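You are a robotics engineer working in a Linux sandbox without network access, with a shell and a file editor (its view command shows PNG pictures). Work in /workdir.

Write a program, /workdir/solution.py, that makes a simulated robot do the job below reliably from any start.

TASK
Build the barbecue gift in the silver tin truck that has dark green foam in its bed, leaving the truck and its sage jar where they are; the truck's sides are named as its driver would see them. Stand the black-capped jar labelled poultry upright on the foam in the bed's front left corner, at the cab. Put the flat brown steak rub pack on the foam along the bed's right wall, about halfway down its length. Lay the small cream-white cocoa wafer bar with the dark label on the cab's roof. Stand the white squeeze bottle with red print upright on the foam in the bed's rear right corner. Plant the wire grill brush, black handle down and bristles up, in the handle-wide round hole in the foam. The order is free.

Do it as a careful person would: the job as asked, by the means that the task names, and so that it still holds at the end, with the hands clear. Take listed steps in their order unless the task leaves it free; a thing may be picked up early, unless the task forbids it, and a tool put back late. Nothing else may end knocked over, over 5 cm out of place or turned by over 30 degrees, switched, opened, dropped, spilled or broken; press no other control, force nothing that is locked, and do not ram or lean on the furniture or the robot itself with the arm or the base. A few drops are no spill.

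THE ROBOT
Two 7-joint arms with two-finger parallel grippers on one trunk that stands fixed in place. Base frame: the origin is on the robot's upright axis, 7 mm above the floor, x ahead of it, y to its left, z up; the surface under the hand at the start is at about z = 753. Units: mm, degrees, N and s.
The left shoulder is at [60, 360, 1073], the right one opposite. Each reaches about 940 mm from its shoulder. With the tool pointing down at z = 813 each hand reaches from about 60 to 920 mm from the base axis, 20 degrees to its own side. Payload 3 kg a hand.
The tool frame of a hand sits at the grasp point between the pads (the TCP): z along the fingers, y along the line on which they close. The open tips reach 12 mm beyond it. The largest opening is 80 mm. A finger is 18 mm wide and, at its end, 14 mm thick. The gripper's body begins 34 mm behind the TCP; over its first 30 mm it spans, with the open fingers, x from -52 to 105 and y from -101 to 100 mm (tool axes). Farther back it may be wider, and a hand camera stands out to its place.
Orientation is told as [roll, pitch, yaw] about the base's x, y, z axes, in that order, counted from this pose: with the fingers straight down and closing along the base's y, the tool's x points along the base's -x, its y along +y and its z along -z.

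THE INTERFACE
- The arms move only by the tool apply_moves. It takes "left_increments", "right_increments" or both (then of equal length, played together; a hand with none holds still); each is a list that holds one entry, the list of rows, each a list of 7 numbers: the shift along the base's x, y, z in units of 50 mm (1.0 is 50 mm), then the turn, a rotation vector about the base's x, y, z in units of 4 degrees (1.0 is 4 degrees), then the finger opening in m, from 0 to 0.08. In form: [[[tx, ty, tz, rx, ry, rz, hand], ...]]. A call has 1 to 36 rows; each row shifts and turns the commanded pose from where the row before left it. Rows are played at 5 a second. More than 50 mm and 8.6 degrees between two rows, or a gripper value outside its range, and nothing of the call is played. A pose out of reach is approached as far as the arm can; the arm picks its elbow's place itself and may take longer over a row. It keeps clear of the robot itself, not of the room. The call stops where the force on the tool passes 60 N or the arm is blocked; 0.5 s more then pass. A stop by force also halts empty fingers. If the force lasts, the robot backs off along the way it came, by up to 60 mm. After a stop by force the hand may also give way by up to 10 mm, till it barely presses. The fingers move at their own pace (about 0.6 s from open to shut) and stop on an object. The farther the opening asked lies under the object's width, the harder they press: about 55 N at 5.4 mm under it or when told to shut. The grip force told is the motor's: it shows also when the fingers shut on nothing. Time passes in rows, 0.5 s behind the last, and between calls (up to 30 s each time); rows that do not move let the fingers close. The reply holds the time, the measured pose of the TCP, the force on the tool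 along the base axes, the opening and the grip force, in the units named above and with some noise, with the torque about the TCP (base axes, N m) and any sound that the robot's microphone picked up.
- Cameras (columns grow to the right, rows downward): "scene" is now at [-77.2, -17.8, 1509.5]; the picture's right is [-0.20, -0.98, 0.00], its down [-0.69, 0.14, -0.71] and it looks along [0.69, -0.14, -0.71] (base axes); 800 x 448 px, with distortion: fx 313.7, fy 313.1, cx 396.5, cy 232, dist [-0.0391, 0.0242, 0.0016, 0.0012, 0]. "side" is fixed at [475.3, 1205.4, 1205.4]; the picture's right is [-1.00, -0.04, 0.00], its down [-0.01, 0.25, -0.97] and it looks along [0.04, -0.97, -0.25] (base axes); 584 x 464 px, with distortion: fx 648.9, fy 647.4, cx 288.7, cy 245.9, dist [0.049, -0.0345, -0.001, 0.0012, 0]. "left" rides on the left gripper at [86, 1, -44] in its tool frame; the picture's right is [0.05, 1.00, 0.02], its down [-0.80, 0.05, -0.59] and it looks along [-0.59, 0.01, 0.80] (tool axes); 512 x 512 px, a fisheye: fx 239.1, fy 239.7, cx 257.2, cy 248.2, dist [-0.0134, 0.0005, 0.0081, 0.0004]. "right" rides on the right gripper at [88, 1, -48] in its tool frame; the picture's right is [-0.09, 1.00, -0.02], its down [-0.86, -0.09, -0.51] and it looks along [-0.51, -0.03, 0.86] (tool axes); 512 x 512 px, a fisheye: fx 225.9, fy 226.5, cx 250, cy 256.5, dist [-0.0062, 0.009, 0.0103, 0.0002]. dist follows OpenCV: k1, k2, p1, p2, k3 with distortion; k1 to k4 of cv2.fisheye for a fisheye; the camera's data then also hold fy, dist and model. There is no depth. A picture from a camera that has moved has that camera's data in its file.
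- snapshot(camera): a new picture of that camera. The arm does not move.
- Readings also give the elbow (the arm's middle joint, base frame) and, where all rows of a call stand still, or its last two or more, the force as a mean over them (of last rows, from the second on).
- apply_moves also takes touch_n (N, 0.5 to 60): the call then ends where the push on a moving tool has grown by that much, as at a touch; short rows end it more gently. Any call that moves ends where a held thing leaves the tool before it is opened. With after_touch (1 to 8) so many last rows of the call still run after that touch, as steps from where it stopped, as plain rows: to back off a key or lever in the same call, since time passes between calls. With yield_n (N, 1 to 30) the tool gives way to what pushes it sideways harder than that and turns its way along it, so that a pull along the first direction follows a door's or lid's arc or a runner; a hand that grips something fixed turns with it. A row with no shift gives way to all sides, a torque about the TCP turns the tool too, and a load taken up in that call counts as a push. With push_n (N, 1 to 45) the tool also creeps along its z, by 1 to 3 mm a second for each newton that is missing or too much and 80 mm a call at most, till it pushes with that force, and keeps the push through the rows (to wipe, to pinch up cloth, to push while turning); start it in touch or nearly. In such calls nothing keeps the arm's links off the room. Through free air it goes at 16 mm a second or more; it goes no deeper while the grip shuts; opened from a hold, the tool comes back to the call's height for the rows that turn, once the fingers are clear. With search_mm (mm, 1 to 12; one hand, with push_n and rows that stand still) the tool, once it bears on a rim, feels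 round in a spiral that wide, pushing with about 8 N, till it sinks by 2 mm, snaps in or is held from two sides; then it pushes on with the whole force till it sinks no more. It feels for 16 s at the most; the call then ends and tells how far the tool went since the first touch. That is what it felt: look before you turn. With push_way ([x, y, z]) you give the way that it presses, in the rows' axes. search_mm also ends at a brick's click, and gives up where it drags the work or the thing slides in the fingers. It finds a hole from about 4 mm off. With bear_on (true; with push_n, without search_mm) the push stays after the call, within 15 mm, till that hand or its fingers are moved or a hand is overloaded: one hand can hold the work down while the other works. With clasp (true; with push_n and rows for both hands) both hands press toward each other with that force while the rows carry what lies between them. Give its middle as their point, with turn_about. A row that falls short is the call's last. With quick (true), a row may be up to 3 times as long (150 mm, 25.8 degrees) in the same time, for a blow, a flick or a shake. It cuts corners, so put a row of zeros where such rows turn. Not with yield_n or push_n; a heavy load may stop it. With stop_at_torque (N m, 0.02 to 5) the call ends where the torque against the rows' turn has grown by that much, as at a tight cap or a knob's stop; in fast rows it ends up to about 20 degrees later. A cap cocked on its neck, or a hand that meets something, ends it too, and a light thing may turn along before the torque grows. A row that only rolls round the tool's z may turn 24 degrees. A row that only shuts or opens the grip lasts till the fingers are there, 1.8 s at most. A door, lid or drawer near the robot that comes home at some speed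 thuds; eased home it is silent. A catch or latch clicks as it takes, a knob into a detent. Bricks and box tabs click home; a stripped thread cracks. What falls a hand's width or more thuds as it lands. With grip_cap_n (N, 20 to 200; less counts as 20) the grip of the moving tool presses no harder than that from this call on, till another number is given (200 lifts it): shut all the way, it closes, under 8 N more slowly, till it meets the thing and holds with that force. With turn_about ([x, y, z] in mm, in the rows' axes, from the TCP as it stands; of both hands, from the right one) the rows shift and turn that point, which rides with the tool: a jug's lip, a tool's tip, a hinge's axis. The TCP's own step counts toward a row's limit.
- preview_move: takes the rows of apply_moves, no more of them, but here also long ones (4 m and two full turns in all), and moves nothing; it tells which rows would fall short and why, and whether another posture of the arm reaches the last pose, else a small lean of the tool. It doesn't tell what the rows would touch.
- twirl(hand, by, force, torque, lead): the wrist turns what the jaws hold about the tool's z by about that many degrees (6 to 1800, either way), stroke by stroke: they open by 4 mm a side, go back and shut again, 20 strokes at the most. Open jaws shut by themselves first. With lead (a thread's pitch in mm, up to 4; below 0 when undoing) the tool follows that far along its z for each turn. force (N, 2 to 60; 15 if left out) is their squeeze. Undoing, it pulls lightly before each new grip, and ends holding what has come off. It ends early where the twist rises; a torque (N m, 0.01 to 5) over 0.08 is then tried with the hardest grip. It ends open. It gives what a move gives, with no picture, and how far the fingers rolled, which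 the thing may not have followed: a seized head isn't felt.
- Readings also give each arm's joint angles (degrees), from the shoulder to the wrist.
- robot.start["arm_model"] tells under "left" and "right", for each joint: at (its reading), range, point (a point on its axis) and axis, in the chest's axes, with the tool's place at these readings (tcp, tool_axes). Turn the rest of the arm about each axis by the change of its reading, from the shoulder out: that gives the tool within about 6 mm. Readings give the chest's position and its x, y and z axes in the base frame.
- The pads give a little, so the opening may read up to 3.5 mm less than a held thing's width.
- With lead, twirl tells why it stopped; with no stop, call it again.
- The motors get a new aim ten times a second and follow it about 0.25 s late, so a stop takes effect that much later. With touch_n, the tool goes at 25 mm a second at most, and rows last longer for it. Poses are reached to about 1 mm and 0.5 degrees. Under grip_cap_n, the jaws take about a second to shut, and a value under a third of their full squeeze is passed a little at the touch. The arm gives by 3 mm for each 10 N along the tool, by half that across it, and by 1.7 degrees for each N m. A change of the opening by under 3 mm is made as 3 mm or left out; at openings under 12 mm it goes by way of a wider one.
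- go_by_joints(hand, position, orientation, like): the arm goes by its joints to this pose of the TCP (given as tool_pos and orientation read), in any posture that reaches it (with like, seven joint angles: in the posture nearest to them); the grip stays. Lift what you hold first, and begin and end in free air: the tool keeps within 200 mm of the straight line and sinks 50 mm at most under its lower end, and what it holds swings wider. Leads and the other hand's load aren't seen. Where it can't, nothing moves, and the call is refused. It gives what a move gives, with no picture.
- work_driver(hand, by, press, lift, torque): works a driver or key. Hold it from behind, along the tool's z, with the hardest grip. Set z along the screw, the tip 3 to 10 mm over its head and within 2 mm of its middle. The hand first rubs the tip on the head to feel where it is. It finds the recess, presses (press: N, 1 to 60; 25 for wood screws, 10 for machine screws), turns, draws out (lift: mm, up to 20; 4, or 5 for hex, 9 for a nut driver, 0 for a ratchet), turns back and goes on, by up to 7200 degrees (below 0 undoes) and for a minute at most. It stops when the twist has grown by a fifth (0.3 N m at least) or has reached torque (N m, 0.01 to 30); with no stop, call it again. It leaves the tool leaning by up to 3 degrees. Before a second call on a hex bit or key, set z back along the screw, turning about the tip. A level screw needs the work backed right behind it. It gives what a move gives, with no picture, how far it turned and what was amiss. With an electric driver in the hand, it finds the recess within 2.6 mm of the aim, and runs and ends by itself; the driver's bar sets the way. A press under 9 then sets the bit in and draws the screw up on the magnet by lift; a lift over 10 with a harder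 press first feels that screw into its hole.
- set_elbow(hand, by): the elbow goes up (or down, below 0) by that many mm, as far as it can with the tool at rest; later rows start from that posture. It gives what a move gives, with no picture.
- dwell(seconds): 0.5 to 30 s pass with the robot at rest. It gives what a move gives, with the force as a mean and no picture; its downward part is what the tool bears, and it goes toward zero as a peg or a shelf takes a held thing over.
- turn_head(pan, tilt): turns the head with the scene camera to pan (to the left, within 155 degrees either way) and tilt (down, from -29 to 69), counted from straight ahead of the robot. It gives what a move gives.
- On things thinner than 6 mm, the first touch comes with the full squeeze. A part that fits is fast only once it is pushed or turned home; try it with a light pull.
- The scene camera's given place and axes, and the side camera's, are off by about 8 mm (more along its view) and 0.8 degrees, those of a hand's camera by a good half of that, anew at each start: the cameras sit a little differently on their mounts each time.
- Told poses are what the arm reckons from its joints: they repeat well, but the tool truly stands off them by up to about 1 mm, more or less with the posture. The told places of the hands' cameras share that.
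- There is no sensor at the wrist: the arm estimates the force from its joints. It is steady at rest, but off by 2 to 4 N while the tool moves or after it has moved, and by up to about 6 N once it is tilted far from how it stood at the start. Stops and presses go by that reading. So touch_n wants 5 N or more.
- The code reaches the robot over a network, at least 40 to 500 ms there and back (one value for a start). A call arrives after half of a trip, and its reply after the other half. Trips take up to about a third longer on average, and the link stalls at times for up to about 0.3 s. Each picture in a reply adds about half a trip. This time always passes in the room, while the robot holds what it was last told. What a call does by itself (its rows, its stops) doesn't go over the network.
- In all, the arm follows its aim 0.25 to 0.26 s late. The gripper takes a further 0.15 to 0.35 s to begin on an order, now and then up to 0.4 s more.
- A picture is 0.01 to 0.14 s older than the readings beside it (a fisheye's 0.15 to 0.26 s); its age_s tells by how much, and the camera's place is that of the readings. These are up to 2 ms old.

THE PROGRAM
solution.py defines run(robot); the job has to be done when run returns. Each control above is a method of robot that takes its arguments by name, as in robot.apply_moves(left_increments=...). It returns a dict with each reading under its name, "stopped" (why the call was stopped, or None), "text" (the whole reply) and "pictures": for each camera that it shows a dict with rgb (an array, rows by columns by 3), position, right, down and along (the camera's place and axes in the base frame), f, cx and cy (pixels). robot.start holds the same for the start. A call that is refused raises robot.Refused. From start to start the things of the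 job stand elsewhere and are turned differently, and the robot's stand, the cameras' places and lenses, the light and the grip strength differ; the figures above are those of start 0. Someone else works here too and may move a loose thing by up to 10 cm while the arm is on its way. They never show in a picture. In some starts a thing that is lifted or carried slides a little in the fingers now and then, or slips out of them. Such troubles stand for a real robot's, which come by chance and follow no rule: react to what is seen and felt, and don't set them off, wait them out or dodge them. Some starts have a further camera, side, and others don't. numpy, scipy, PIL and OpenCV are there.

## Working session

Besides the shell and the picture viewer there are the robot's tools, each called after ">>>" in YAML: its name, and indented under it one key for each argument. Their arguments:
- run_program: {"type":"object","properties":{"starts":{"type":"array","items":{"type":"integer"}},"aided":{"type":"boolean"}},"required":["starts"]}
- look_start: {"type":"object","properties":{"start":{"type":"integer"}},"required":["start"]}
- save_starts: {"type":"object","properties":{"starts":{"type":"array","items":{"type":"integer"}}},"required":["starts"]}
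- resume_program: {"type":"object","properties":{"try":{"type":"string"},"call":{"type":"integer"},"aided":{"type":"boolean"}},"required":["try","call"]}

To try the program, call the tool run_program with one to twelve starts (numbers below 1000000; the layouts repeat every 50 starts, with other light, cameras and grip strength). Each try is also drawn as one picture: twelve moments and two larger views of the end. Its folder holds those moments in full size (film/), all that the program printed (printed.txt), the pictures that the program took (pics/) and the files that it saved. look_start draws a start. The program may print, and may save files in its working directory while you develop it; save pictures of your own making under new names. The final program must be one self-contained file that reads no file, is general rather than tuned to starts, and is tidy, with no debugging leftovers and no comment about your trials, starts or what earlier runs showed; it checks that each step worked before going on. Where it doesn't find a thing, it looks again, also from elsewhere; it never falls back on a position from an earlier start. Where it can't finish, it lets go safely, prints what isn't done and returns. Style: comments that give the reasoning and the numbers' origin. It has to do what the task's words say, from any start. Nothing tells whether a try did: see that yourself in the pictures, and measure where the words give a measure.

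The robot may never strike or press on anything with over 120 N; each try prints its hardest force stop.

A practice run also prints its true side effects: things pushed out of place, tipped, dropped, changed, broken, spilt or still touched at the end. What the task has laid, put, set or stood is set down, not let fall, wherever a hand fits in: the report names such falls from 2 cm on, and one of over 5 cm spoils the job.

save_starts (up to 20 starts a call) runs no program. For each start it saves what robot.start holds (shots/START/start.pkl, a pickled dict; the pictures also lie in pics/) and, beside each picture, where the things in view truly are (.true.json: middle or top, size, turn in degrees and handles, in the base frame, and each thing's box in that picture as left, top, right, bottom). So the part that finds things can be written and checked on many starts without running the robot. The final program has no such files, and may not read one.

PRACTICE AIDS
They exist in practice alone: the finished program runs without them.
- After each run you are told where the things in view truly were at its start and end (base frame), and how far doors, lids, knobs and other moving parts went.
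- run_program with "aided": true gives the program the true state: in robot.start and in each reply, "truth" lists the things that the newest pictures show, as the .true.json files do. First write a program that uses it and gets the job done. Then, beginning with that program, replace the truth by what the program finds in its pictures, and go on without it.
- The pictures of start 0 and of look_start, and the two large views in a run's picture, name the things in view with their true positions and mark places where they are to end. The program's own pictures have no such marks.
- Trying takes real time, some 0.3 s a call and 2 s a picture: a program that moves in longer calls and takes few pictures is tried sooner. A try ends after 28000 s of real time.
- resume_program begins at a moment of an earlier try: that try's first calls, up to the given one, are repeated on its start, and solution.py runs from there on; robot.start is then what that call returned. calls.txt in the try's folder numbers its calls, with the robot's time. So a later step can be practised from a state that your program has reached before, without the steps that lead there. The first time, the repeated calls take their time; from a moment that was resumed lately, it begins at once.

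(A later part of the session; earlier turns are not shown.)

```bash
cd /workdir && cat src/f_job.py
```

```text
from e_plan import *
# ----------------------------------------------------------------------------------------------
# The job
# ----------------------------------------------------------------------------------------------

TABLE = 760         # about the height that the task gives; the truck's fit tells it exactly
OVERHEAD = 280      # the hands' height over the table while they look for things
EASY = 14           # a move that costs less keeps every joint well inside its range
AS_EXPECTED = 0.8   # the share of a thing's least merit that will do just where it was expected

# Hand poses (x, y, heading, tilt) from which the cameras see all the table in reach, each part of
# it from several sides.
ROUND_OF_LOOKS = {
    "right": [(500, -130, 110, 10), (680, -330, -20, 0), (510, -480, -90, 10)],
    "left": [(700, 200, 170, 5), (660, -20, 90, 25), (420, 60, 20, 30), (400, 290, 80, 30), (500, 480, 10, 25)]}
SIDESTEPS = [(0, 0, 0, 0), (-100, 0, 0, 0), (0, 120, 30, 0), (0, -120, -30, 0), (-100, 100, -40, 10)]
OUT_OF_THE_WAY = {"right": (480, -740, -100, 10), "left": ROUND_OF_LOOKS["left"][-1]}

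# Where to try the brush, whose rounded end finds the hole from some 1.5 mm off.
PECKS = np.vstack([np.zeros(3), circle(2.3, 0, 6), circle(4.4, 0, 11)])
TRIES = 7           # for each thing


class Job:
    def __init__(self, robot):
        self.robot = robot
        readings = dict(robot.start)
        self.left, self.right = self.arms = [Arm(robot, side, readings) for side in ("left", "right")]
        self.truck, self.jar, self.is_jar_chosen = Truck(), Jar(), False
        # The low things first: the tall ones would be in the hand's way.
        self.gifts = [Bar(), Pack(), self.jar, Bottle(), Brush()]
        self.planner = Planner(self.arms, [self.truck, *self.gifts], TABLE)
        self.views = [arm.view(robot.start) for arm in self.arms]
        self.sidesteps = itertools.cycle(SIDESTEPS)

    # --- Getting about -------------------------------------------------------------------------

    def go(self, arm, tool, like=None, insist=False):
        """Brings the hand to a pose through free air; tells whether there was a way."""
        knots = self.planner.route(arm, tool, like, insist)
        for knot in knots or []:
            arm.swing(knot)
        return knots is not None

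    def must_go(self, arm, tool, like=None):
        if not self.go(arm, tool, like, insist=True):
            raise Setback("no clear way for the arm")

    def overhead(self, x, y, towards, tilt):
        return pose(leaning(towards, tilt), (x, y, self.planner.table + OVERHEAD))

    def park(self, arm):
        tool = self.overhead(*OUT_OF_THE_WAY[arm.side])
        if apart(arm.tool, tool)[0] > 25:
            self.must_go(arm, tool)

    def make_way(self, arm):
        self.park(self.right if arm is self.left else self.left)

    def nearest_arm(self, place):
        """The left one does what it can reach with ease, since it is the nearer to the truck."""
        is_near = np.linalg.norm((place - self.left.chain.shoulder)[:2]) < 760        # 4/5 of its reach
        return self.left if is_near or place[1] > -100 else self.right

    # --- Looking -------------------------------------------------------------------------------

    def look_at(self, arm, place, headings, count, height, short):
        """Pictures of a place from the first `count` headings that the arm can get to."""
        views = []
        for towards in headings:
            # With this tilt the camera is 40 mm ahead of the fingers and looks straight down.
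            tool = pose(leaning(towards, 38), (*place[:2], self.planner.table + height))
            if len(views) < count and self.go(arm, shifted(tool, turn("z", towards) @ [-short, 0, 0])):
                views.append(arm.look())
        return views

    def look_round(self):
        """Pictures of the whole table, each time from somewhat different places."""
        views, sidestep = [], next(self.sidesteps)
        for arm in (self.right, self.left):
            self.make_way(arm)
            views += [arm.look() for spot in ROUND_OF_LOOKS[arm.side]
                      if any(self.go(arm, self.overhead(*np.add(spot, step))) for step in (sidestep, 0))]
        return views

    def look_into_truck(self, count):
        """Pictures of the bed, from low down unless the tall bottle or brush may be in the way."""
        self.make_way(self.left)
        headings = heading(self.truck.pose[:3, 0]) + np.array([-130, -70, -20, -100, -160, -45])
        is_low = self.planner.clutter is not None and not any(g.placed for g in self.gifts[3:])
        return self.look_at(self.left, self.truck.place, headings, count, 200 if is_low else OVERHEAD - 15, 110)

    def sightings(self, thing, survey, rests, count=4):
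        found = survey.sightings(thing, self.planner.known(thing), rests, count)
        if self.planner.clutter:        # whose stripes and print may mimic a thing
            found = [(merit * (1 - 0.25 * self.planner.clutter.share_under(apply(where, thing.skin()))), where)
                     for merit, where in found]
        return sorted((entry for entry in found if entry[0] > thing.least_merit), key=merit_of, reverse=True)

    def survey(self):
        """Calibrates the cameras and finds the truck, the table's height and all that is on it."""
        planner = self.planner
        self.views += self.look_round()
        calibrate(self.views)
        found = self.sightings(self.truck, Survey(self.views, planner.table), self.truck.rests)
        if not found:
            self.truck.miss()
        self.truck.pose = found[0][1]
        self.views += self.look_into_truck(3)
        calibrate(self.views)
        self.truck.pose = fit(self.truck, self.truck.pose, self.views, (5, 5, 5, 0, 0, 3))[0]
        planner.table = self.truck.pose[2, 3]
        survey = Survey(self.views, planner.table)
        jars = []
        for thing in self.gifts[::-1]:      # the tall things first: they hide the others
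            found = self.sightings(thing, survey, thing.rests[:1], count=7)
            if isinstance(thing, Jar):
                jars = [Jar(where) for _, where in found]
                planner.things += jars
            elif found:
                thing.pose = found[0][1]
            else:
                thing.astray = True
        planner.clutter = Clutter(survey, planner.known())

    def choose_jar(self):
        """Reads the labels of the black-capped jars, the nearest first, till one says Poultry."""
        jars = [jar for jar in self.planner.known() if isinstance(jar, Jar)]
        candidates = []
        for jar in sorted(jars, key=lambda jar: np.linalg.norm(jar.place - self.left.chain.shoulder)):
            reading = self.read_label(jar)
            if reading > 0.03:      # this and the next are about a third of what a legible label gives
                break
            if reading > -0.08:
                candidates.append(jar)
        else:
            if len(jars) < len(LABELS):     # one of them has been overlooked
                self.search(self.jar)
                self.planner.things.append(Jar(self.jar.pose))
                self.jar.pose = None
                return self.choose_jar()
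            if len(candidates) != 1:
                raise Setback("no jar reads Poultry")
            jar = candidates[0]             # its label can't be seen, but the others' say something else
        self.planner.things.remove(jar)
        self.jar.pose, self.is_jar_chosen = jar.pose, True

    def read_label(self, jar):
        arm = self.nearest_arm(jar.place)
        self.make_way(arm)
        views, reading = [], 0.0
        while len(views) < 3:
            bearing = label_bearing(jar, self.views + views)
            # With the fingers down before the jar, the camera looks at its label from between them.
            tools = (pose(leaning(bearing + aside, 0), jar.pose[:3, 3] + turn("z", bearing + aside) @ [out, 0, up])
                     for out, up in ((50, 95), (35, 125), (40, 175)) for aside in (0, 20, -20))
            if not any(self.planner.hand_gap(tool[None], arm.opening)[0] > 12 and self.go(arm, tool) for tool in tools):
                break
            views.append(arm.look())
            self.follow(jar, views[-1:])
            reading = reads_poultry(jar, views[-1])
            seen_from = (views[-1].eye - jar.place) * [1, 1, 0]
            if angle_between(seen_from, turn("z", label_bearing(jar, self.views + views))[:, 0]) < 25:
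                break
        return reading

    def follow(self, thing, views):
        """Refines a thing's pose by near pictures, and makes sure by the last that no one has moved it."""
        screens = self.planner.known(thing)
        merit, where = judge(thing, thing.pose, views, screens)
        for offset in np.vstack([circle(9, 0, 8), circle(20, 0, 14)]):      # a fit finds it from some 5 mm off
            rival = judge(thing, shifted(thing.pose, offset), views, screens)
            if rival[0] > merit + 0.06:
                merit, where = rival
        is_there = judge(thing, where, views[-1:], screens)[0] > AS_EXPECTED * thing.least_merit
        if is_there and thing.shift_to(where) < 8:
            thing.pose = where
        else:
            thing.doubt()

    def search(self, thing):
        """Looks for a thing round its last place, then all over the table."""
        found = None if thing.pose is None else self.search_near(thing, thing.pose)
        if found is None:
            far = self.sightings(thing, Survey(self.look_round(), self.planner.table), thing.rests, count=7)
            found = first_found(self.search_near(thing, where) for _, where in far[:3])
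        if found is None:
            if thing is not self.truck:
                thing.pose, thing.astray = None, False
            thing.miss()
        thing.false_alarms = thing.false_alarms + 1 if thing.pose is not None and thing.shift_to(found) < 5 else 0
        self.relocate(thing, found)

    def relocate(self, thing, where):
        """Takes note of a thing's new pose; what is in the truck has moved with it."""
        for gift in self.gifts:
            if gift.placed and thing is self.truck:
                gift.pose = where @ inverse(thing.pose) @ gift.pose
        thing.pose, thing.astray, thing.placed = where, False, False

    def search_near(self, thing, expected):
        """The thing's pose if it is near the expected one, else None."""
        def off(where):
            return np.linalg.norm(apply(where, thing.middle) - place)

        place, seen = apply(expected, thing.middle), []
        # One hand's camera may be dazzled where the other's is not.
        for arm in sorted(self.arms, key=lambda arm: arm is not self.nearest_arm(place)):
            self.make_way(arm)
            headings = heading(place - arm.chain.shoulder) + np.array([-80, 0, 80, -40, 40, 130, -130])
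            views = self.look_at(arm, place, headings, 3, OVERHEAD - 15, 150)
            found = views and self.sightings(thing, Survey(views, self.planner.table, place, 260), thing.rests)
            if found:       # of two that look nearly alike, the nearer is the likelier
                return max(found, key=lambda entry: entry[0] - off(entry[1]) / 2000)[1]
            seen += views
        if seen and not thing.placed:
            merit, where = judge(thing, expected, seen, self.planner.known(thing))
            if merit > AS_EXPECTED * thing.least_merit and off(where) < 8:
                return where
        return None

    def truck_in(self, views):
        """The truck's pose by pictures that show enough of it: 100 pixels of its lines."""
        truck, screens = self.truck, self.planner.known(self.truck)
        if sum(edges_near(view, truck, truck.pose, 2, screens, False)[4].sum() for view in views) < 100:
            return truck.pose
        where, edged = fit(truck, truck.pose, views, (8, 8, 0, 0, 0, 3), screens, reaches=(9, 7, 5, 3, 2, 2))
        if edged < 0.62:        # chance puts an edge under half of them
            truck.doubt()
            return truck.pose
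        return where

    def inspect(self):
        """Takes the truck's pose anew, since it rolls at a light touch, and checks what has been put in it."""
        views = self.look_into_truck(2)
        self.relocate(self.truck, self.truck_in(views))
        for thing in self.gifts:
            if thing.placed and not thing.confirmed:
                screens = self.planner.known(thing)
                # Half of a thing's outline stands out from the truck; where it is missing, a third seems to.
                thing.confirmed = fit(thing, thing.pose, views, (4, 4, 0, 2, 2, 5), screens, on_table=False)[1] > 0.44
                elsewhere = None if thing.confirmed else self.search_near(thing, thing.pose)
                if elsewhere is not None and self.truck.distance(apply(elsewhere, thing.middle)) > 5:
                    self.relocate(thing, elsewhere)
        self.truck.touched = False

    # --- Handling ------------------------------------------------------------------------------

    def placer(self, thing, goal):
        """The arm to put the thing into the truck. The left one is preferred, as its camera measures the truck."""
        costs = {}
        for arm in self.arms:
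            self.make_way(arm)
            gives = [give for grip in thing.grips_for(goal) for give in self.planner.gives(arm, thing, goal, grip)]
            if gives:
                costs[arm] = min(give.cost for give in gives)
                if costs[arm] < EASY / 3:
                    return arm
        if not costs:
            raise Setback("its place is out of reach")
        return min(costs, key=costs.get)

    def plan(self, thing):
        """The next move: into the truck if one grip does it, else one on the table that makes it possible."""
        planner, goal = self.planner, self.truck.pose @ thing.goal
        placer = self.placer(thing, goal)
        self.make_way(placer)
        # What has fallen over may come up askew, so it is stood on the table first, where it rights itself.
        direct = None if thing.has_fallen else next(self.moves([placer], thing, [goal]), None)
        if direct and direct.cost < EASY:
            return direct
        self.park(placer)
        limit = min(direct.cost - 3 if direct else np.inf, 2 * EASY)
        for move in self.moves(self.arms, thing, planner.stages(thing), limit):
            if self.cost_after(move, placer, goal) < limit:
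                return move
        if direct:
            return direct
        for other in sorted(set(planner.known(thing)) & set(self.gifts), key=lambda g: g.distance(thing.place)):
            if not other.placed and other.distance(thing.place) < 160:      # it may be in the hand's way
                stages = (stage for stage in planner.stages(other)
                          if np.linalg.norm(apply(stage, other.skin()) - thing.place, axis=1).min() > 170)
                for move in self.moves(self.arms, other, stages, limit):
                    return move
        if not (thing.place[2] < planner.table + 30 and self.shove(thing)):
            planner.clutter.flatten_round(thing)
        raise Setback("no grip reaches it")

    def shove(self, thing):
        """Pushes a lying thing away from what keeps the hand off it; tells whether there was a way to."""
        for (start, end), arm in itertools.product(self.planner.shoves(thing), self.arms):
            if len(self.planner.postures_at(arm, shifted(end, 70 * UP))) and self.go(arm, shifted(start, 70 * UP)):
                thing.astray = thing.handled = True
                arm.fingers(0)
                if arm.feel(start):
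                    arm.slide(shifted(arm.tool, 3 * UP))
                arm.feel(at_height(end, arm.tool[2, 3]))
                arm.slide(shifted(arm.tool, (start - end)[:3, 3] / 10 + 70 * UP))
                arm.fingers(80)
                return True
        return False

    def cost_after(self, move, placer, goal):
        """The cost of the move that would follow this one: on to the goal, or up from lying."""
        thing = move.thing
        now, thing.pose = thing.pose, move.give.where
        goals = itertools.islice(self.planner.stages(thing), 4) if thing.has_fallen else [goal]
        cost = next((onward.cost for onward in self.planner.transfers([placer], thing, goals)), np.inf)
        thing.pose = now
        return cost

    def moves(self, arms, thing, goals, limit=np.inf):
        """The moves that cost less than the limit, and for which the arm has a way there and on."""
        planner = self.planner
        for move in planner.transfers(arms, thing, goals):
            if move.cost < limit and planner.route(move.arm, move.take.clear, move.take.posture) is not None \
                    and planner.path(move.arm.after_taking(thing, move.take), move.give.posture, True) is not None:
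                yield move

    def pick_up(self, arm, thing, take):
        """Looks at the thing twice on the way down, from two distances, then grips and lifts it."""
        arm.fingers(thing.gape)
        planned, views = thing.pose, []
        back = thing.step_back * unit(take.tool[:3, 2] * [-1, -1, 0])
        if any(self.go(arm, shifted(take.clear, way + 100 * UP), take.posture) for way in (back, back + 90 * UP, 0)):
            views.append(arm.look())
            self.follow(thing, views)
        self.must_go(arm, take.clear, take.posture)
        self.follow(thing, views + [arm.look()])
        change = thing.pose @ inverse(planned)
        tool = change @ take.tool
        arm.slide(change @ take.clear)
        thing.astray = thing.handled = True
        if arm.feel(tool):      # a leaning hand's lower finger meets the table first, and rises as it closes
            arm.fingers(thing.width + 7)
            arm.feel(tool)
        # Beside a fallen jar or bottle the tips may come down on something flat, and still be deep enough.
        if apart(arm.tool, tool)[0] < (10 if thing.is_round and thing.has_fallen else 4):
            arm.fingers(0, grip_cap_n=thing.squeeze)
        if not arm.grips(thing):
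            arm.fingers(thing.gape)
            arm.slide(change @ take.clear)
            raise Setback("the fingers missed it")
        hold = inverse(arm.tool) @ change @ take.where
        hold[1, 3] = 0      # the fingers have pushed it to their middle
        arm.held, arm.hold = thing, hold
        arm.slide(shifted(arm.tool, LIFT * UP), pace=10)

    def bring_to_truck(self, arm, give):
        """Carries the thing low over the table to the last bare spot before the truck; tells whether it could."""
        planner = self.planner
        near = give.where[:3, 3] + 100 * unit((arm.tool - give.tool)[:3, 3])
        tools = (shifted(give.tool, spot + 50 * UP - give.where[:3, 3])
                 for spot in planner.free_spots(arm.held, near, 40, 30))
        roomy = (tool for tool in tools if planner.load_gap(arm, tool[None])[0] > 30)
        return any(self.go(arm, tool, give.posture) for tool in itertools.islice(roomy, 6))

    def straighten(self, arm, give):
        """Measures how the brush has turned in the fingers while it was level, and allows for that.

        The other things hang under the fingers, and so can only slide straight down.
        """
        view, taken = self.look_past_load(arm), arm.hold
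        merit, hold = fit_in_hand(arm.held, taken, view)
        if merit > 0.5:     # with an edge under less than half of the outline, the fit may be chance
            arm.hold = hold
        give = self.give_as_held(arm, [give.where])
        if not give or apart(arm.hold, taken)[1] > 12:      # then the hand hides its foot
            raise Setback("the brush has turned too far in the fingers")
        arm.hold_view = view
        return give

    def give_as_held(self, arm, goals):
        """Where to let go so that the thing, as it now sits in the fingers, gets to one of the goals; or None."""
        for goal in goals:
            gives = self.planner.gives(arm, arm.held, goal, inverse(arm.hold))
            for give in sorted(gives, key=lambda give: give.cost + np.abs(give.posture - arm.posture).sum() / 100)[:3]:
                if self.planner.route(arm, give.above, give.posture, insist=True) is not None:
                    return give
        return None

    def look_past_load(self, arm):
        """A picture from the loaded hand, by which it makes sure that no one has moved the truck."""
        view = arm.look()
        arm.held.pose = arm.tool @ arm.hold
        if apart(self.truck_in([view]), self.truck.pose)[0] > 4:        # twice what one picture may be off
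            self.truck.doubt()
        return view

    def lower(self, arm, tool, recess, most_slide):
        """Brings the held thing down till it is felt to stand; tells whether it does."""
        hover, floor = shifted(tool, (recess + SLIDE) * UP), tool[2, 3] - 10
        if arm.hold_has_changed(1.5) or arm.feel(hover) and arm.feel(hover):    # one touch may be the force's drift
            return False
        # 6 N is the least that the arm feels for sure; it takes more to slip over the hole's edge.
        pecks, force = (PECKS, 12) if recess > SLIDE else (PECKS[:1], 6)
        for peck in pecks:
            arm.settle(shifted(hover, peck))
            for _ in range(2):      # an early touch is made sure of
                if arm.tool[2, 3] > tool[2, 3] + 3 and not arm.feel(at_height(arm.tool, floor), force, pace=1.5):
                    return False
            height = arm.tool[2, 3] - tool[2, 3]
            if height < most_slide + recess / 6:
                return True
            hover = shifted(tool, (height + 6) * UP)
            arm.slide(shifted(arm.tool, 6 * UP))
            if arm.hold_has_changed(2.5):
                break
        return False

    def put_down(self, arm, give):
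        """Carries the held thing to its place, and lets go only once it is felt to stand there."""
        thing, in_truck = arm.held, self.planner.in_truck(give.where)
        if in_truck and self.bring_to_truck(arm, give) and isinstance(thing, Brush):
            give = self.straighten(arm, give)
        self.must_go(arm, give.above, give.posture)
        if in_truck:
            self.look_past_load(arm)
            self.truck.touched = True
        recess, most_slide = (thing.recess, thing.most_slide) if in_truck else (0, SLIDE)
        if not self.lower(arm, give.tool, recess, most_slide):
            arm.slide(give.above)
            raise Setback("it didn't come to stand")
        thing.pose, thing.placed, thing.astray = give.where, in_truck, False
        arm.fingers(thing.width + thing.play)
        arm.slide(shifted(arm.tool, (give.clear - give.tool)[:3, 3]), pace=10)

    def carry_out(self, move):
        arm = move.arm
        self.pick_up(arm, move.thing, move.take)
        try:
            self.put_down(arm, move.give)
        except Setback:
            if arm.held and arm.grips(arm.held):        # back it goes, so that the hand is free to look
                arm.hold_view = None
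                places = itertools.chain([move.take.where], self.planner.stages(arm.held))
                self.put_down(arm, self.give_as_held(arm, places) or move.take)
            raise

    def advance(self, thing):
        """Makes one move that brings the thing into the truck or nearer to that."""
        is_first = self.planner.clutter is None
        if is_first:
            self.survey()
        for other in self.planner.things:
            if other.astray:
                self.search(other)
        if not self.is_jar_chosen and (is_first or thing is self.jar):
            self.choose_jar()
        if thing.pose is None:
            self.search(thing)
        self.carry_out(self.plan(thing))

    def let_go(self, arm):
        """Empties a hand after a setback, and draws it back from where the thing has come down."""
        thing, arm.held, table = arm.held, None, self.planner.table
        arm.call("dwell", seconds=1)
        if arm.opening > 2.5:       # the fingers still have some part of it
            arm.feel(at_height(arm.tool, table + 15), force=8, pace=3)
        thing.pose = arm.tool @ arm.hold
        heights = apply(thing.pose, thing.skin())[:, 2] - table
        thing.pose[2, 3] -= heights.min()
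        if self.truck.distance(thing.place) < heights.max():        # in falling, it may have hit what is there
            self.truck.touched = True
            for gift in self.gifts:
                gift.confirmed = False
        arm.fingers(thing.gape)
        ways = np.array([shifted(arm.tool, 60 * unit(k * UP - arm.tool[:3, 2])) for k in (0, 0.5)] + [arm.tool])
        arm.feel(ways[self.planner.hand_gap(ways, arm.opening).argmax()])

    def attempt(self, step, *arguments):
        """Runs a step, and empties the hands if it fails."""
        try:
            step(*arguments)
        # The last two come of pictures that show too little to work on.
        except (Setback, self.robot.Refused, ValueError, cv2.error) as setback:
            print(f"Setback: {setback}")
            for arm in self.arms:
                if arm.held:
                    self.attempt(self.let_go, arm)

    def run(self):
        for thing in self.gifts:
            for _ in range(TRIES):
                if not thing.placed:
                    self.attempt(self.advance, thing)
                for _ in range(3):
                    if self.truck.astray:
                        self.attempt(self.search, self.truck)
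                    if self.truck.touched:
                        self.attempt(self.inspect)
        for arm in self.arms:
            self.attempt(self.park, arm)
        for thing in self.gifts:
            if not thing.placed:
                print(f"Not done: the {thing.name} is not in the truck.")
            elif not thing.confirmed:
                print(f"Not certain: the {thing.name} was put in its place, but the pictures don't show it there.")


def run(robot):
    Job(robot).run()
```

```bash
cd /workdir && cat src/b_things.py src/d_arm.py
```

```text
from a_camera import *
# ----------------------------------------------------------------------------------------------
# The things. Each has its own frame: z up as it is to stand, the origin in the middle of its foot.
# All sizes are measured on the things themselves.
# ----------------------------------------------------------------------------------------------

FOAM, RIM, ROOF = 48, 66, 121       # the truck's levels over the table
SLIDE = 16                          # a thing can slide down by nearly a finger's width and still be held


def grips(height, tilts, short=0.0):
    """Tool poses in a thing's frame: closing along its y, `short` before its axis."""
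    return [pose(leaning(0, tilt), (-short, 0, height)) for tilt in tilts]


def from_either_end(height, short=0.0):
    """Grips from above on a lying thing, with the camera towards its top or its foot."""
    ends = pose(), pose(turn("x", 180), (0, 0, 2 * height))
    return [end @ grip for grip in grips(height, (95, 115), short) for end in ends]


def lying(half_thickness):
    """The pose of a thing that lies on its +x side."""
    return pose(turn("y", 90), (0, 0, half_thickness))


def rectangle(xs, ys, z):
    return loop(lattice(xs, ys, [z])[[0, 1, 3, 2]])


def dotted(segments, pitch=2.5):
    """Pairs of a point and a direction along segments."""
    starts, ends = np.moveaxis(np.asarray(segments, float), 1, 0)
    counts = np.maximum(1, np.round(np.linalg.norm(ends - starts, axis=1) / pitch)).astype(int)
    owner = np.repeat(np.arange(len(counts)), counts)
    shares = (np.cumsum(counts)[owner] - np.arange(len(owner)) - 0.5) / counts[owner]
    runs = (ends - starts)[owner]
    return np.stack([starts[owner] + shares[:, None] * runs, unit(runs)], 1)


class Setback(Exception):
    """A step did not work out; the caller looks again and tries anew."""


class Thing:
    name = ""
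    solids = []             # its shape, for keeping clear of it
    outlined = 1            # so many of the solids have the very outline that pictures show
    lines = None            # sharp lines on its upper side, to go by where the outline is faint
    is_round = False
    is_dark = True          # darker than the table, so its outline is known to be light outside
    is_faint = False        # nearly of the table's own colour, and not to be told from it in strong light
    middle = (0, 0, 0)
    rests = [pose()]        # the ways in which it may rest on the table, the usual one first
    lean = 0                # how freely a fit may tilt it, once it has been handled
    marks = {}              # kind of surface (its main one first): points where it shows
    side_marks = {}         # those to go by instead when it has fallen over
    around = None           # points just outside it
    rough = None            # lines, one of which runs over a pattern that the thing's other end lacks
    least_merit = 0.35      # about midway between what it earns in pictures and what other things do
    step_back = 0           # how far the hand draws back for its first look before it takes the thing
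    width = 0               # between the fingers
    play = 14               # how much wider they open to let go
    squeeze = 200           # the grip's cap, in N
    most_slide = SLIDE      # a touch so much too early still counts as standing in its place
    grips = []              # the best first
    lying_grips = []        # further ones that only serve to lay it down elsewhere
    goal = pose()           # in the truck's frame ...
    recess = 0              # ... so deep under the foam's top

    def __init__(self, where=None):
        self.pose = where
        self.handled = False
        self.placed = False     # it has been put in the truck ...
        self.confirmed = False  # ... and seen there afterwards
        self.astray = False     # it may be anywhere near its pose
        self.false_alarms = 0   # how often it was missed and then found where it had been

    @property
    def place(self):
        return apply(self.pose, self.middle)

    @property
    def has_fallen(self):
        return all(abs(self.pose[2, 2] - other[2, 2]) > 0.5 for other in (self.rests[0], self.goal))

    @property
    def gape(self):
        """The opening with which the fingers come for it: a finger's width to spare on each side."""
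        return min(80, self.width + 36)

    def shift_to(self, where):
        return np.linalg.norm(apply(where, self.middle) - self.place)

    def doubt(self):
        """A picture doesn't show it at its pose. After two false alarms, that side just shows it badly."""
        if self.false_alarms < 2:
            self.astray = True
            raise Setback(f"the {self.name} isn't where it was")

    def miss(self):
        """It wasn't seen anywhere, so this light may show it badly: a poorer match will do in the next search."""
        self.least_merit = max(0.87 * self.least_merit, 0.72 * type(self).least_merit)
        raise Setback(f"the {self.name} is nowhere to be seen")

    def grips_for(self, goal):
        return self.grips if goal[2, 2] > 0.9 else self.lying_grips + self.grips

    def marks_at(self, where):
        return self.side_marks if self.side_marks and where[2, 2] < 0.9 else self.marks

    def has_heading(self, where):
        return not self.is_round or where[2, 2] < 0.9

    def distance(self, points):
        local = apply(inverse(self.pose), points)
        return np.min([solid.distance(local) for solid in self.solids], 0)

    def contains(self, points):
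        local = apply(inverse(self.pose), points)
        return any(solid.distance(local).min() < -5 for solid in self.solids[:self.outlined])

    def hides(self, eye, points):
        return hidden(self.solids[:self.outlined], *(apply(inverse(self.pose), p) for p in (eye, points)))

    def skin(self):
        return np.vstack([solid.skin() for solid in self.solids])

    def spins(self):
        """The turns about its own z that make no difference to a grip."""
        return [pose(turn("z", angle)) for angle in range(0, 360, 15 if self.is_round else 180)]

    def edges(self, eye):
        """Points on the edges that a picture from the eye shows, each with the edge's direction."""
        if self.lines is None or eye[2] < 0:
            return self.outline(eye)
        dots = dotted(self.lines)
        return dots[~hidden(self.solids, eye, dots[:, 0] + 2 * UP)]

    def outline(self, eye):
        solids = self.solids[:self.outlined]
        parts = []
        for solid in solids:
            ahead = unit(solid.corners.mean(0) - eye)
            across = unit(np.cross(ahead, np.eye(3)[np.abs(ahead).argmin()]))
            flat = (solid.corners - eye) @ np.array([across, np.cross(ahead, across), ahead]).T
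            hull = cv2.convexHull((1000 * flat[:, :2] / flat[:, 2:]).astype(np.float32), returnPoints=False)
            dots = dotted(loop(solid.corners[hull[:, 0]]))
            parts.append(dots[~hidden([s for s in solids if s is not solid], eye, dots[:, 0])])
        return np.vstack(parts)

    def halo(self, eye):
        """Points 5 mm outside its outline."""
        dots = self.outline(eye)
        return dots[:, 0] + 5 * unit(np.cross(dots[:, 1], dots[:, 0] - eye))


class Truck(Thing):
    """The origin is under the round hole; x points to the cab and y to the driver's left."""
    name = "truck"
    solids = [Box((-112, 172), (-109, 57), (0, FOAM - 1)),                              # fenders and foam
              Box((61, 113), (-82, 30), (0, ROOF)), Box((113, 165), (-80, 28), (0, 85)),        # cab, hood
              Box((-108, 61), (-90, -82), (0, 62)), Box((-108, 61), (-95, -90), (0, RIM)),      # right wall
              Box((-109, -107), (-82, 30), (0, 64)),                                    # tailgate
              Box((-108, 61), (29, 43), (0, 64)), Box((-108, 36), (24, 48), (0, 79)),   # left wall, tufts
              Cylinder(22, (FOAM, 147), (-83, 2))]                                      # the sage jar
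    outlined = len(solids)
    lines = np.vstack([
        rectangle((61.3, 112.8), (-82, 30.6), ROOF - 0.6),
        [[(-104, y, z), (56, y, z)] for y, z in ((-82.1, 61.6), (-95.4, RIM))],         # the flared right rim
        [[(40, y, z), (58, y, z)] for y, z in ((29.2, 62.5), (42.7, RIM))],             # the left one
        [[(-108.2, -78, 64), (-108.2, 20, 64)]],                                        # the tailgate
        rectangle((-17.2, 23.1), (-48.1, -40), FOAM), [[(-26.2, 0, FOAM), (-26.2, 16, FOAM)]],  # slots
        loop(circle(12.4, FOAM - 0.4, 40))])                             # the round hole
    is_dark = False
    middle = (0, -26, FOAM)
    marks = {"dark": np.vstack([lattice((-95, -50, 0, 50), (-70, -40, -10), [56]), [[-83, 2, 136]] * 3]),
             "tin": np.vstack([lattice((72, 102), (-70, -26, 18), [112]), lattice([140], (-50, 0), [56])])}
    around = np.vstack([lattice([-130], (-70, -26, 18), [56]), lattice((-90, -20, 50), [-115], [56]),
                        lattice((-90, -30), [-80], [112]), lattice([87], (-105, 55), [112])])
    least_merit = 0.45
    touched = False         # since its pose was last taken


class Bar(Thing):
    name = "cocoa wafer bar"
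    solids = [Box((-30, 30), (-11, 11), (3, 10)), *(Box(xs, (-13, 13), (6, 7)) for xs in ((-42.5, -29), (29, 42.5)))]
    outlined = 3
    lines = np.vstack([                                                                 # the label and its emblem
        loop(np.array([(-13, -10, 12), (28, -10, 12), (36, -11, 7.5), (36, 11, 7.5), (28, 10, 12), (-9, 10, 12)])),
        loop(np.array([(-33, -8, 9), (-21, -7, 12), (-21, 7, 12), (-33, 8, 9)]))])
    is_dark = False
    middle = (0, 0, 6)
    face_down = pose(turn("x", 180), (0, 0, 13))
    rests = [pose(), face_down]
    # The label is a dark blue-green; the back is plain.
    marks = {"teal": np.vstack([lattice((-26, -6, 12, 31), (-5, 5), [11]), lattice((-6, 31), [0], [11])])}
    side_marks = {"cream": lattice((-35, -18, 0, 18, 35), (-6, 6), [4])}
    around = np.vstack([lattice((-26, 0, 30), (-19, 19), [9]), lattice((-49, 49), (-5, 5), [8])])
    least_merit = 0.45
    width = 28
    play = 10
    squeeze = 20                # the gentlest there is, as for all food
    grips = grips(16.5, (15, 25, 35)) + grips(16.5, [45], 10)       # the tips stay 1.5 mm over the table
    lying_grips = list(face_down @ grips)

    @property
    def goal(self):
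        """Across the roof, on the face on which it lies."""
        return pose(turn("z", -90), (88, -28, ROOF)) @ self.rests[int(self.pose[2, 2] < 0)]


class Pack(Thing):
    name = "steak rub pack"
    solids = [Box((-5.5, 5.5), (-20, 20), (0, 85)), Box((-1.5, 1.5), (-20, 20), (80, 96))]
    outlined = 2
    middle = (0, 0, 48)
    rests = [pose(), lying(6), lying(20) @ pose(turn("z", 90))]
    marks = {"brown": np.vstack([lattice([0], (-14, 0, 14), (44, 60, 76, 88)), lattice([0], (-17, 17), [20])])}
    around = np.vstack([lattice((-18, 18), (-9, 9), [76]), lattice([0], (-29, 29), (20, 76)),
                        lattice([0], (-10, 10), (-10, 112))])
    rough = [[(x, -14, z), (x, 14, z)] for x, z in ((-3, 3), (-3, 4.5))]       # speckles; the seal is plain
    squeeze = 20
    step_back = 160             # from straight above, its glossy faces just mirror the table
    most_slide = 11             # with 14 mm it would stand on the wall
    grips = grips(77, (25, 32, 40, 15)) + grips(76, (52, 62, 75, 88), 11)
    lying_grips = from_either_end(45, 12)
    goal = pose(turn("z", -90), (-12, -70, FOAM))       # 6 mm from the wall

    @property
    def is_on_edge(self):
        """Fallen on a long edge, it is taken by its faces."""
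        return abs(self.pose[2, 1]) > 0.7

    @property
    def width(self):
        return 12 if self.is_on_edge else 40

    def grips_for(self, goal):
        return [pose(turn("z", 90 * self.is_on_edge)) @ grip for grip in super().grips_for(goal)]


class Jar(Thing):
    name = "poultry jar"
    solids = [Cylinder(21.5, (82, 96)), Cylinder(21, (1, 74))]
    outlined = 2
    is_round = True
    middle = (0, 0, 50)
    rests = [pose(), lying(21.5)]
    marks = {"dark": np.vstack([circle(15, 88, 8), [[0, 0, 88], [0, 0, 12]]])}
    side_marks = {"black": lattice([-17], (-14, 0, 14), (85, 93)),                      # the cap
                  "ochre": lattice([-17], (-14, 0, 14), (57, 65))}                      # a band under the neck
    around = np.vstack([circle(32, 88, 8), circle(34, 44, 4), [[0, 0, 120]]])
    least_merit = 0.33
    width = 44
    grips = grips(88, (20, 30)) + grips(96, (20, 30, 40)) + grips(89, (70, 80))
    lying_grips = from_either_end(48, 2)
    goal = pose(place=(37.5, 1.8, 43))          # the shallow round seat in the foam's front left corner
    recess = 5


class Bottle(Thing):
    name = "squeeze bottle"
    solids = [Cylinder(26.5, (2, 153)), Cylinder(19, (158, 180)), Cylinder(4.5, (180, 216))]
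    outlined = 3
    is_round = True
    is_dark = False
    middle = (0, 0, 80)
    rests = [pose(), lying(26.5)]
    marks = {"bluish": np.vstack([circle(14, z, 4) for z in (8, 40, 72, 104, 136, 168)])}
    around = np.vstack([*(circle(38, z, 8) for z in (30, 120)), [[0, 0, -14], [0, -30, 178], [0, 30, 178]]])
    is_faint = True
    lean = 0.4                  # it may come to rest 3 degrees off the upright
    least_merit = 0.47
    width = 53
    squeeze = 30                # it is hollow
    grips = grips(140, (78, 86, 72), 2)       # with less tilt the camera would come to the nozzle
    lying_grips = from_either_end(85, 2) + from_either_end(50, 2)
    goal = pose(place=(-77.8, -51.5, 45))       # the one in the rear right corner
    recess = 3


class Brush(Thing):
    name = "grill brush"
    solids = [Barrel((11.3, 0), (13, 88), (11.8, 134)), Barrel((13, 134), (13, 157), (10, 160)),    # the handle
              Box((-3, 3), (-28, 28), (160, 260)), Box((-12, 12), (-80, 80), (260, 350))]   # bent to either side
    outlined = 2
    is_round = True
    middle = (0, 0, 80)
    rests = [lying(13)]
    marks = {"dark": lattice([0], (-5, 5), np.linspace(8, 152, 7)), "wiry": lattice([0], (-10, 10), (305, 325))}
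    around = np.vstack([lattice([0], (-22, 22), (20, 80, 140)), lattice([0], (-7, 7), (-12, 176))])
    rough = [[(0, 6 * side, 170), (0, 18.5 * side, 232)] for side in (-1, 1)]      # the twisted stem
    least_merit = 0.4
    width = 26
    grips = grips(149, (80, 85, 76), 3)       # with less tilt its upper end would hide its foot from the camera
    lying_grips = from_either_end(145, 4) + from_either_end(100, 4)
    goal = pose(place=(0, 0, 17))               # the floor of the round hole
    recess = 31
from c_sight import *
# ----------------------------------------------------------------------------------------------
# Kinematics
# ----------------------------------------------------------------------------------------------

class Chain:
    """One arm's joints, from robot.start["arm_model"]. Works on many postures at once."""

    def __init__(self, start, side):
        model = start["arm_model"][side]
        chest = pose(np.array(start["chest axes"]).T, start["chest position"])
        self.home = np.array(model["at"])
        self.low, self.high = np.array(model["range"]).T
        self.points = apply(chest, model["point"])
        self.axes = unit(np.array(model["axis"]) @ chest[:3, :3].T)
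        self.tool = chest @ pose(np.array(model["tool_axes"]).T, model["tcp"])
        self.shoulder = self.points[1]
        self.sign = np.sign(self.axes[0, 2])        # the two arms count as mirror images

    def forward(self, postures):
        """The tool's pose, and a point and the direction of each joint's axis."""
        count = len(postures)
        frame = np.tile(np.eye(4), (count, 1, 1))
        points, axes = np.empty((count, 7, 3)), np.empty((count, 7, 3))
        for k, (point, axis) in enumerate(zip(self.points, self.axes)):
            points[:, k] = frame[:, :3, :3] @ point + frame[:, :3, 3]
            axes[:, k] = frame[:, :3, :3] @ axis
            angle = np.radians(postures[:, k] - self.home[k])[:, None, None]
            cross = np.cross(np.eye(3), axis)
            step = np.tile(np.eye(4), (count, 1, 1))
            step[:, :3, :3] += np.sin(angle) * cross + (1 - np.cos(angle)) * (cross @ cross)
            step[:, :3, 3] = point - step[:, :3, :3] @ point
            frame = frame @ step
        return frame @ self.tool, points, axes

    def solve(self, goals, seeds, rounds=60, margin=4.0):
        """Damped least squares from each seed. Gives the postures and which of them arrived."""
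        postures = np.array(seeds, float)
        for _ in range(rounds):
            tool, points, axes = self.forward(postures)
            # 200 mm, the hand's length, weighs as much as one radian.
            shift = (goals[..., :3, 3] - tool[:, :3, 3]) / 200
            twist = Rotation.from_matrix(goals[..., :3, :3] @ tool[:, :3, :3].transpose(0, 2, 1))
            error = np.hstack([shift, twist.as_rotvec()])
            size = np.linalg.norm(error, axis=1)
            if size.max() < 1e-3:
                break
            error *= np.minimum(1, 0.5 / (size + 1e-9))[:, None]
            effect = np.concatenate([np.cross(axes, tool[:, None, :3, 3] - points) / 200, axes], 2)
            for _ in range(2):      # the second pass leaves out the joints that are at a limit
                normal = effect.transpose(0, 2, 1) @ effect + 0.003 * np.eye(6)
                step = np.degrees((effect @ np.linalg.solve(normal, error[..., None]))[..., 0])
                free = (postures + step > self.low + margin) & (postures + step < self.high - margin)
                effect = effect * free[..., None]
            postures = np.clip(postures + step, self.low + margin, self.high - margin)
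        return postures, size < 4e-3

    def seeds(self, goal):
        """Postures to search from: the elbow up or to either side, the wrist every way round."""
        bearing = self.sign * heading(goal[:3, 3] - self.shoulder)
        seeds = np.array([[bearing + swing, 35, -swing, 115, wrist, 25, -45]
                          for swing in (-45, 0, 45) for wrist in (-130, -65, 0, 65, 130)], float)
        rest = self.forward(seeds)[0][:, :3, :3].transpose(0, 2, 1) @ goal[:3, :3]
        roll = np.degrees(np.arctan2(rest[:, 1, 0] - rest[:, 0, 1], rest[:, 0, 0] + rest[:, 1, 1]))
        seeds[:, 6] = np.clip(-45 + self.sign * roll, self.low[6] + 5, self.high[6] - 5)
        return seeds

    def strain(self, postures):
        """A cost that grows near a joint's limit, with a straight arm and with a sunken elbow."""
        slack = np.minimum(postures - self.low, self.high - postures)
        slack[:, 3] = np.minimum(slack[:, 3] + 10, postures[:, 3] - 30)     # straight at 27 degrees
        hinge = self.forward(postures)[2][:, 3]
        return (np.maximum(0, 1 - slack / 30) ** 2).sum(1) * 8 + 1.5 * hinge[:, 2] ** 2

    def balls(self, postures):
        """Spheres round the upper arm, the forearm and the wrist, whose motor stands out sideways."""
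        _, points, axes = self.forward(postures)
        shoulder, elbow, wrist = points[:, 1], points[:, 3], points[:, 5]
        centres = [shoulder + k * (elbow - shoulder) for k in (0.6, 1.0)]
        centres += [elbow + k * (wrist - elbow) for k in (0.25, 0.5, 0.75, 1.0)]
        centres += [wrist - 70 * axes[:, 5], wrist - 70 * axes[:, 5] + 0.25 * (elbow - wrist)]
        # The links' radii as pictures of the arm show them, and 20 mm of room.
        return np.stack(centres, 1), np.array([90, 110, 90, 80, 70, 60, 62, 55])


def hand_balls(opening):
    """Points and spheres on the hand, in the tool's frame.

    The fingers and the body's span are as specified; the body's taper, the box on its back and
    the camera on its stalk are measured in a picture of the hand.
    """
    gap = opening / 2
    balls = [(x, side * (gap + out), z, 0) for side in (-1, 1) for x in (-9, 9)
             for out, z in ((0, 12), (14, 12), (14, -8), (26, -24))]
    outline = [(0, -34)] + [(side * x, z) for side in (-1, 1)
                            for x, z in ((17, -35), (20, -47), (22, -63), (24, -85), (25, -108))]
    balls += [(x, y, z, 0) for x, z in outline for y in np.linspace(-101, 101, 15)]
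    balls += [(0, y, z, 0) for y in (-101, 101) for z in (-55, -80, -105)]
    balls += [(x, y, z, 0) for x in (-52, -35) for y in (-18, 0, 18) for z in (-45, -64, -83)]
    balls += [(92, 0, -66, 25), (65, 0, -82, 10), (42, 0, -92, 10), (0, 60, -130, 35), (0, -75, -122, 25)]
    balls += [(0, 0, z, 50) for z in (-140, -175, -210, -245)]
    balls = np.array(balls, float)
    return balls[:, :3], balls[:, 3]


def carried(tools, points):
    """Points of the tool's frame at each of several tool poses."""
    return points @ tools[:, :3, :3].transpose(0, 2, 1) + tools[:, None, :3, 3]


# ----------------------------------------------------------------------------------------------
# Driving an arm
# ----------------------------------------------------------------------------------------------

def rows_between(start, goal, pace):
    """A straight move as rows of a shift and a rotation vector: `pace` mm and 5 degrees at most."""
    shift = goal[:3, 3] - start[:3, 3]
    twist = Rotation.from_matrix(goal[:3, :3] @ start[:3, :3].T).as_rotvec(degrees=True)
    count = int(max(np.linalg.norm(shift) / pace, np.linalg.norm(twist) / 5)) + 1
    return [np.r_[shift, twist] / count] * count


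class Arm:
    """Drives one arm and knows what it holds. Both arms share the newest readings."""

    def __init__(self, robot, side, readings):
        self.robot, self.side, self.readings = robot, side, readings
        self.chain = Chain(robot.start, side)
        self.mount = Mount()
        self.asked_opening = 80.0
        self.held = None        # the thing in the fingers ...
        self.hold = None        # ... its pose in the tool's frame ...
        self.hold_view = None   # ... and the picture in which that was measured, if it was

    def reading(self, name):
        return np.array(self.readings[f"{self.side}_{name}"], float)

    @property
    def tool(self):
        return pose(turn("xyz", self.reading("orientation")) @ TOOL_DOWN, self.reading("tool_pos"))

    @property
    def posture(self):
        return self.reading("joint angles")

    @property
    def opening(self):
        return float(self.reading("opening"))

    def after_taking(self, thing, take):
        """A stand-in for planning: the arm as it will be once it has lifted the thing."""
        arm = copy.copy(self)
        arm.readings = {f"{self.side}_joint angles": take.posture, f"{self.side}_opening": thing.width}
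        arm.held, arm.hold = thing, inverse(take.tool) @ take.where
        return arm

    def grips(self, thing):
        """The pads give by up to 3.5 mm, and a hollow thing by as much again."""
        return -8 < self.opening - thing.width < 4 and self.reading("grasp_force") > 8

    def call(self, control, **arguments):
        """Every control goes through here, so that a lost grip is noticed at once."""
        reply = getattr(self.robot, control)(**arguments)
        self.readings.update(reply)
        if self.held and not self.grips(self.held):
            raise Setback(f"the {self.held.name} slipped out of the fingers")
        return reply["stopped"]

    def play(self, rows, **options):
        """Plays rows in mm and degrees; tells why they were stopped, if they were."""
        rows = [[*map(float, row / np.array([50, 50, 50, 4, 4, 4])), self.asked_opening / 1000] for row in rows]
        for k in range(0, len(rows), 36):
            stopped = self.call("apply_moves", **{self.side + "_increments": [rows[k:k + 36]]}, **options)
            if stopped:
                return stopped
        return None

    def feel(self, goal, force=10, pace=5):
        """A slow straight move that ends at a touch; tells whether there was one.

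        The force reads up to 4 N off in motion, so 10 N is a touch beyond doubt.
        """
        pace = max(pace, apart(self.tool, goal)[0] / 35)    # one call, since each counts the force from its start
        return bool(self.play(rows_between(self.tool, goal, pace), touch_n=force)) or apart(self.tool, goal)[0] > 4

    def slide(self, goal, pace=12):
        """A straight move through free air."""
        stopped = self.play(rows_between(self.tool, goal, pace))
        if stopped:
            raise Setback(stopped)

    def settle(self, goal):
        """A move ends about 1 mm off its aim; further ones take that out."""
        for _ in range(4):
            self.slide(goal, 4)
            if np.linalg.norm((self.tool - goal)[:2, 3]) < 0.35:
                return

    def swing(self, posture):
        """A move by the joints; where the robot refuses it, rows trace the same way of the tool."""
        tools = self.chain.forward(np.linspace(self.posture, posture, 9))[0]
        angles = Rotation.from_matrix(tools[-1, :3, :3] @ TOOL_DOWN).as_euler("xyz", degrees=True)
        try:
            stopped = self.call("go_by_joints", hand=self.side, position=tools[-1, :3, 3].tolist(),
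                                orientation=angles.tolist(), like=posture.tolist())
        except self.robot.Refused:
            stopped = self.play([row for a, b in zip(tools, tools[1:]) for row in rows_between(a, b, 25)])
        if stopped:
            raise Setback(stopped)

    def fingers(self, opening, **options):
        self.held, self.hold_view, self.asked_opening = None, None, float(opening)
        self.play(np.zeros((3, 6)), **options)

    def view(self, reply):
        return View(reply["pictures"][self.side], self.tool, self.opening, self.mount)

    def look(self):
        self.call("dwell", seconds=0.5)     # a fisheye's picture is up to 0.26 s older than its pose
        return self.view(self.robot.snapshot(camera=self.side))

    def hold_has_changed(self, by):
        """Whether the held brush's foot has moved by more than so many mm since its hold was measured."""
        return self.hold_view is not None and foot_shift(self.hold, self.hold_view, self.look()) > by
```

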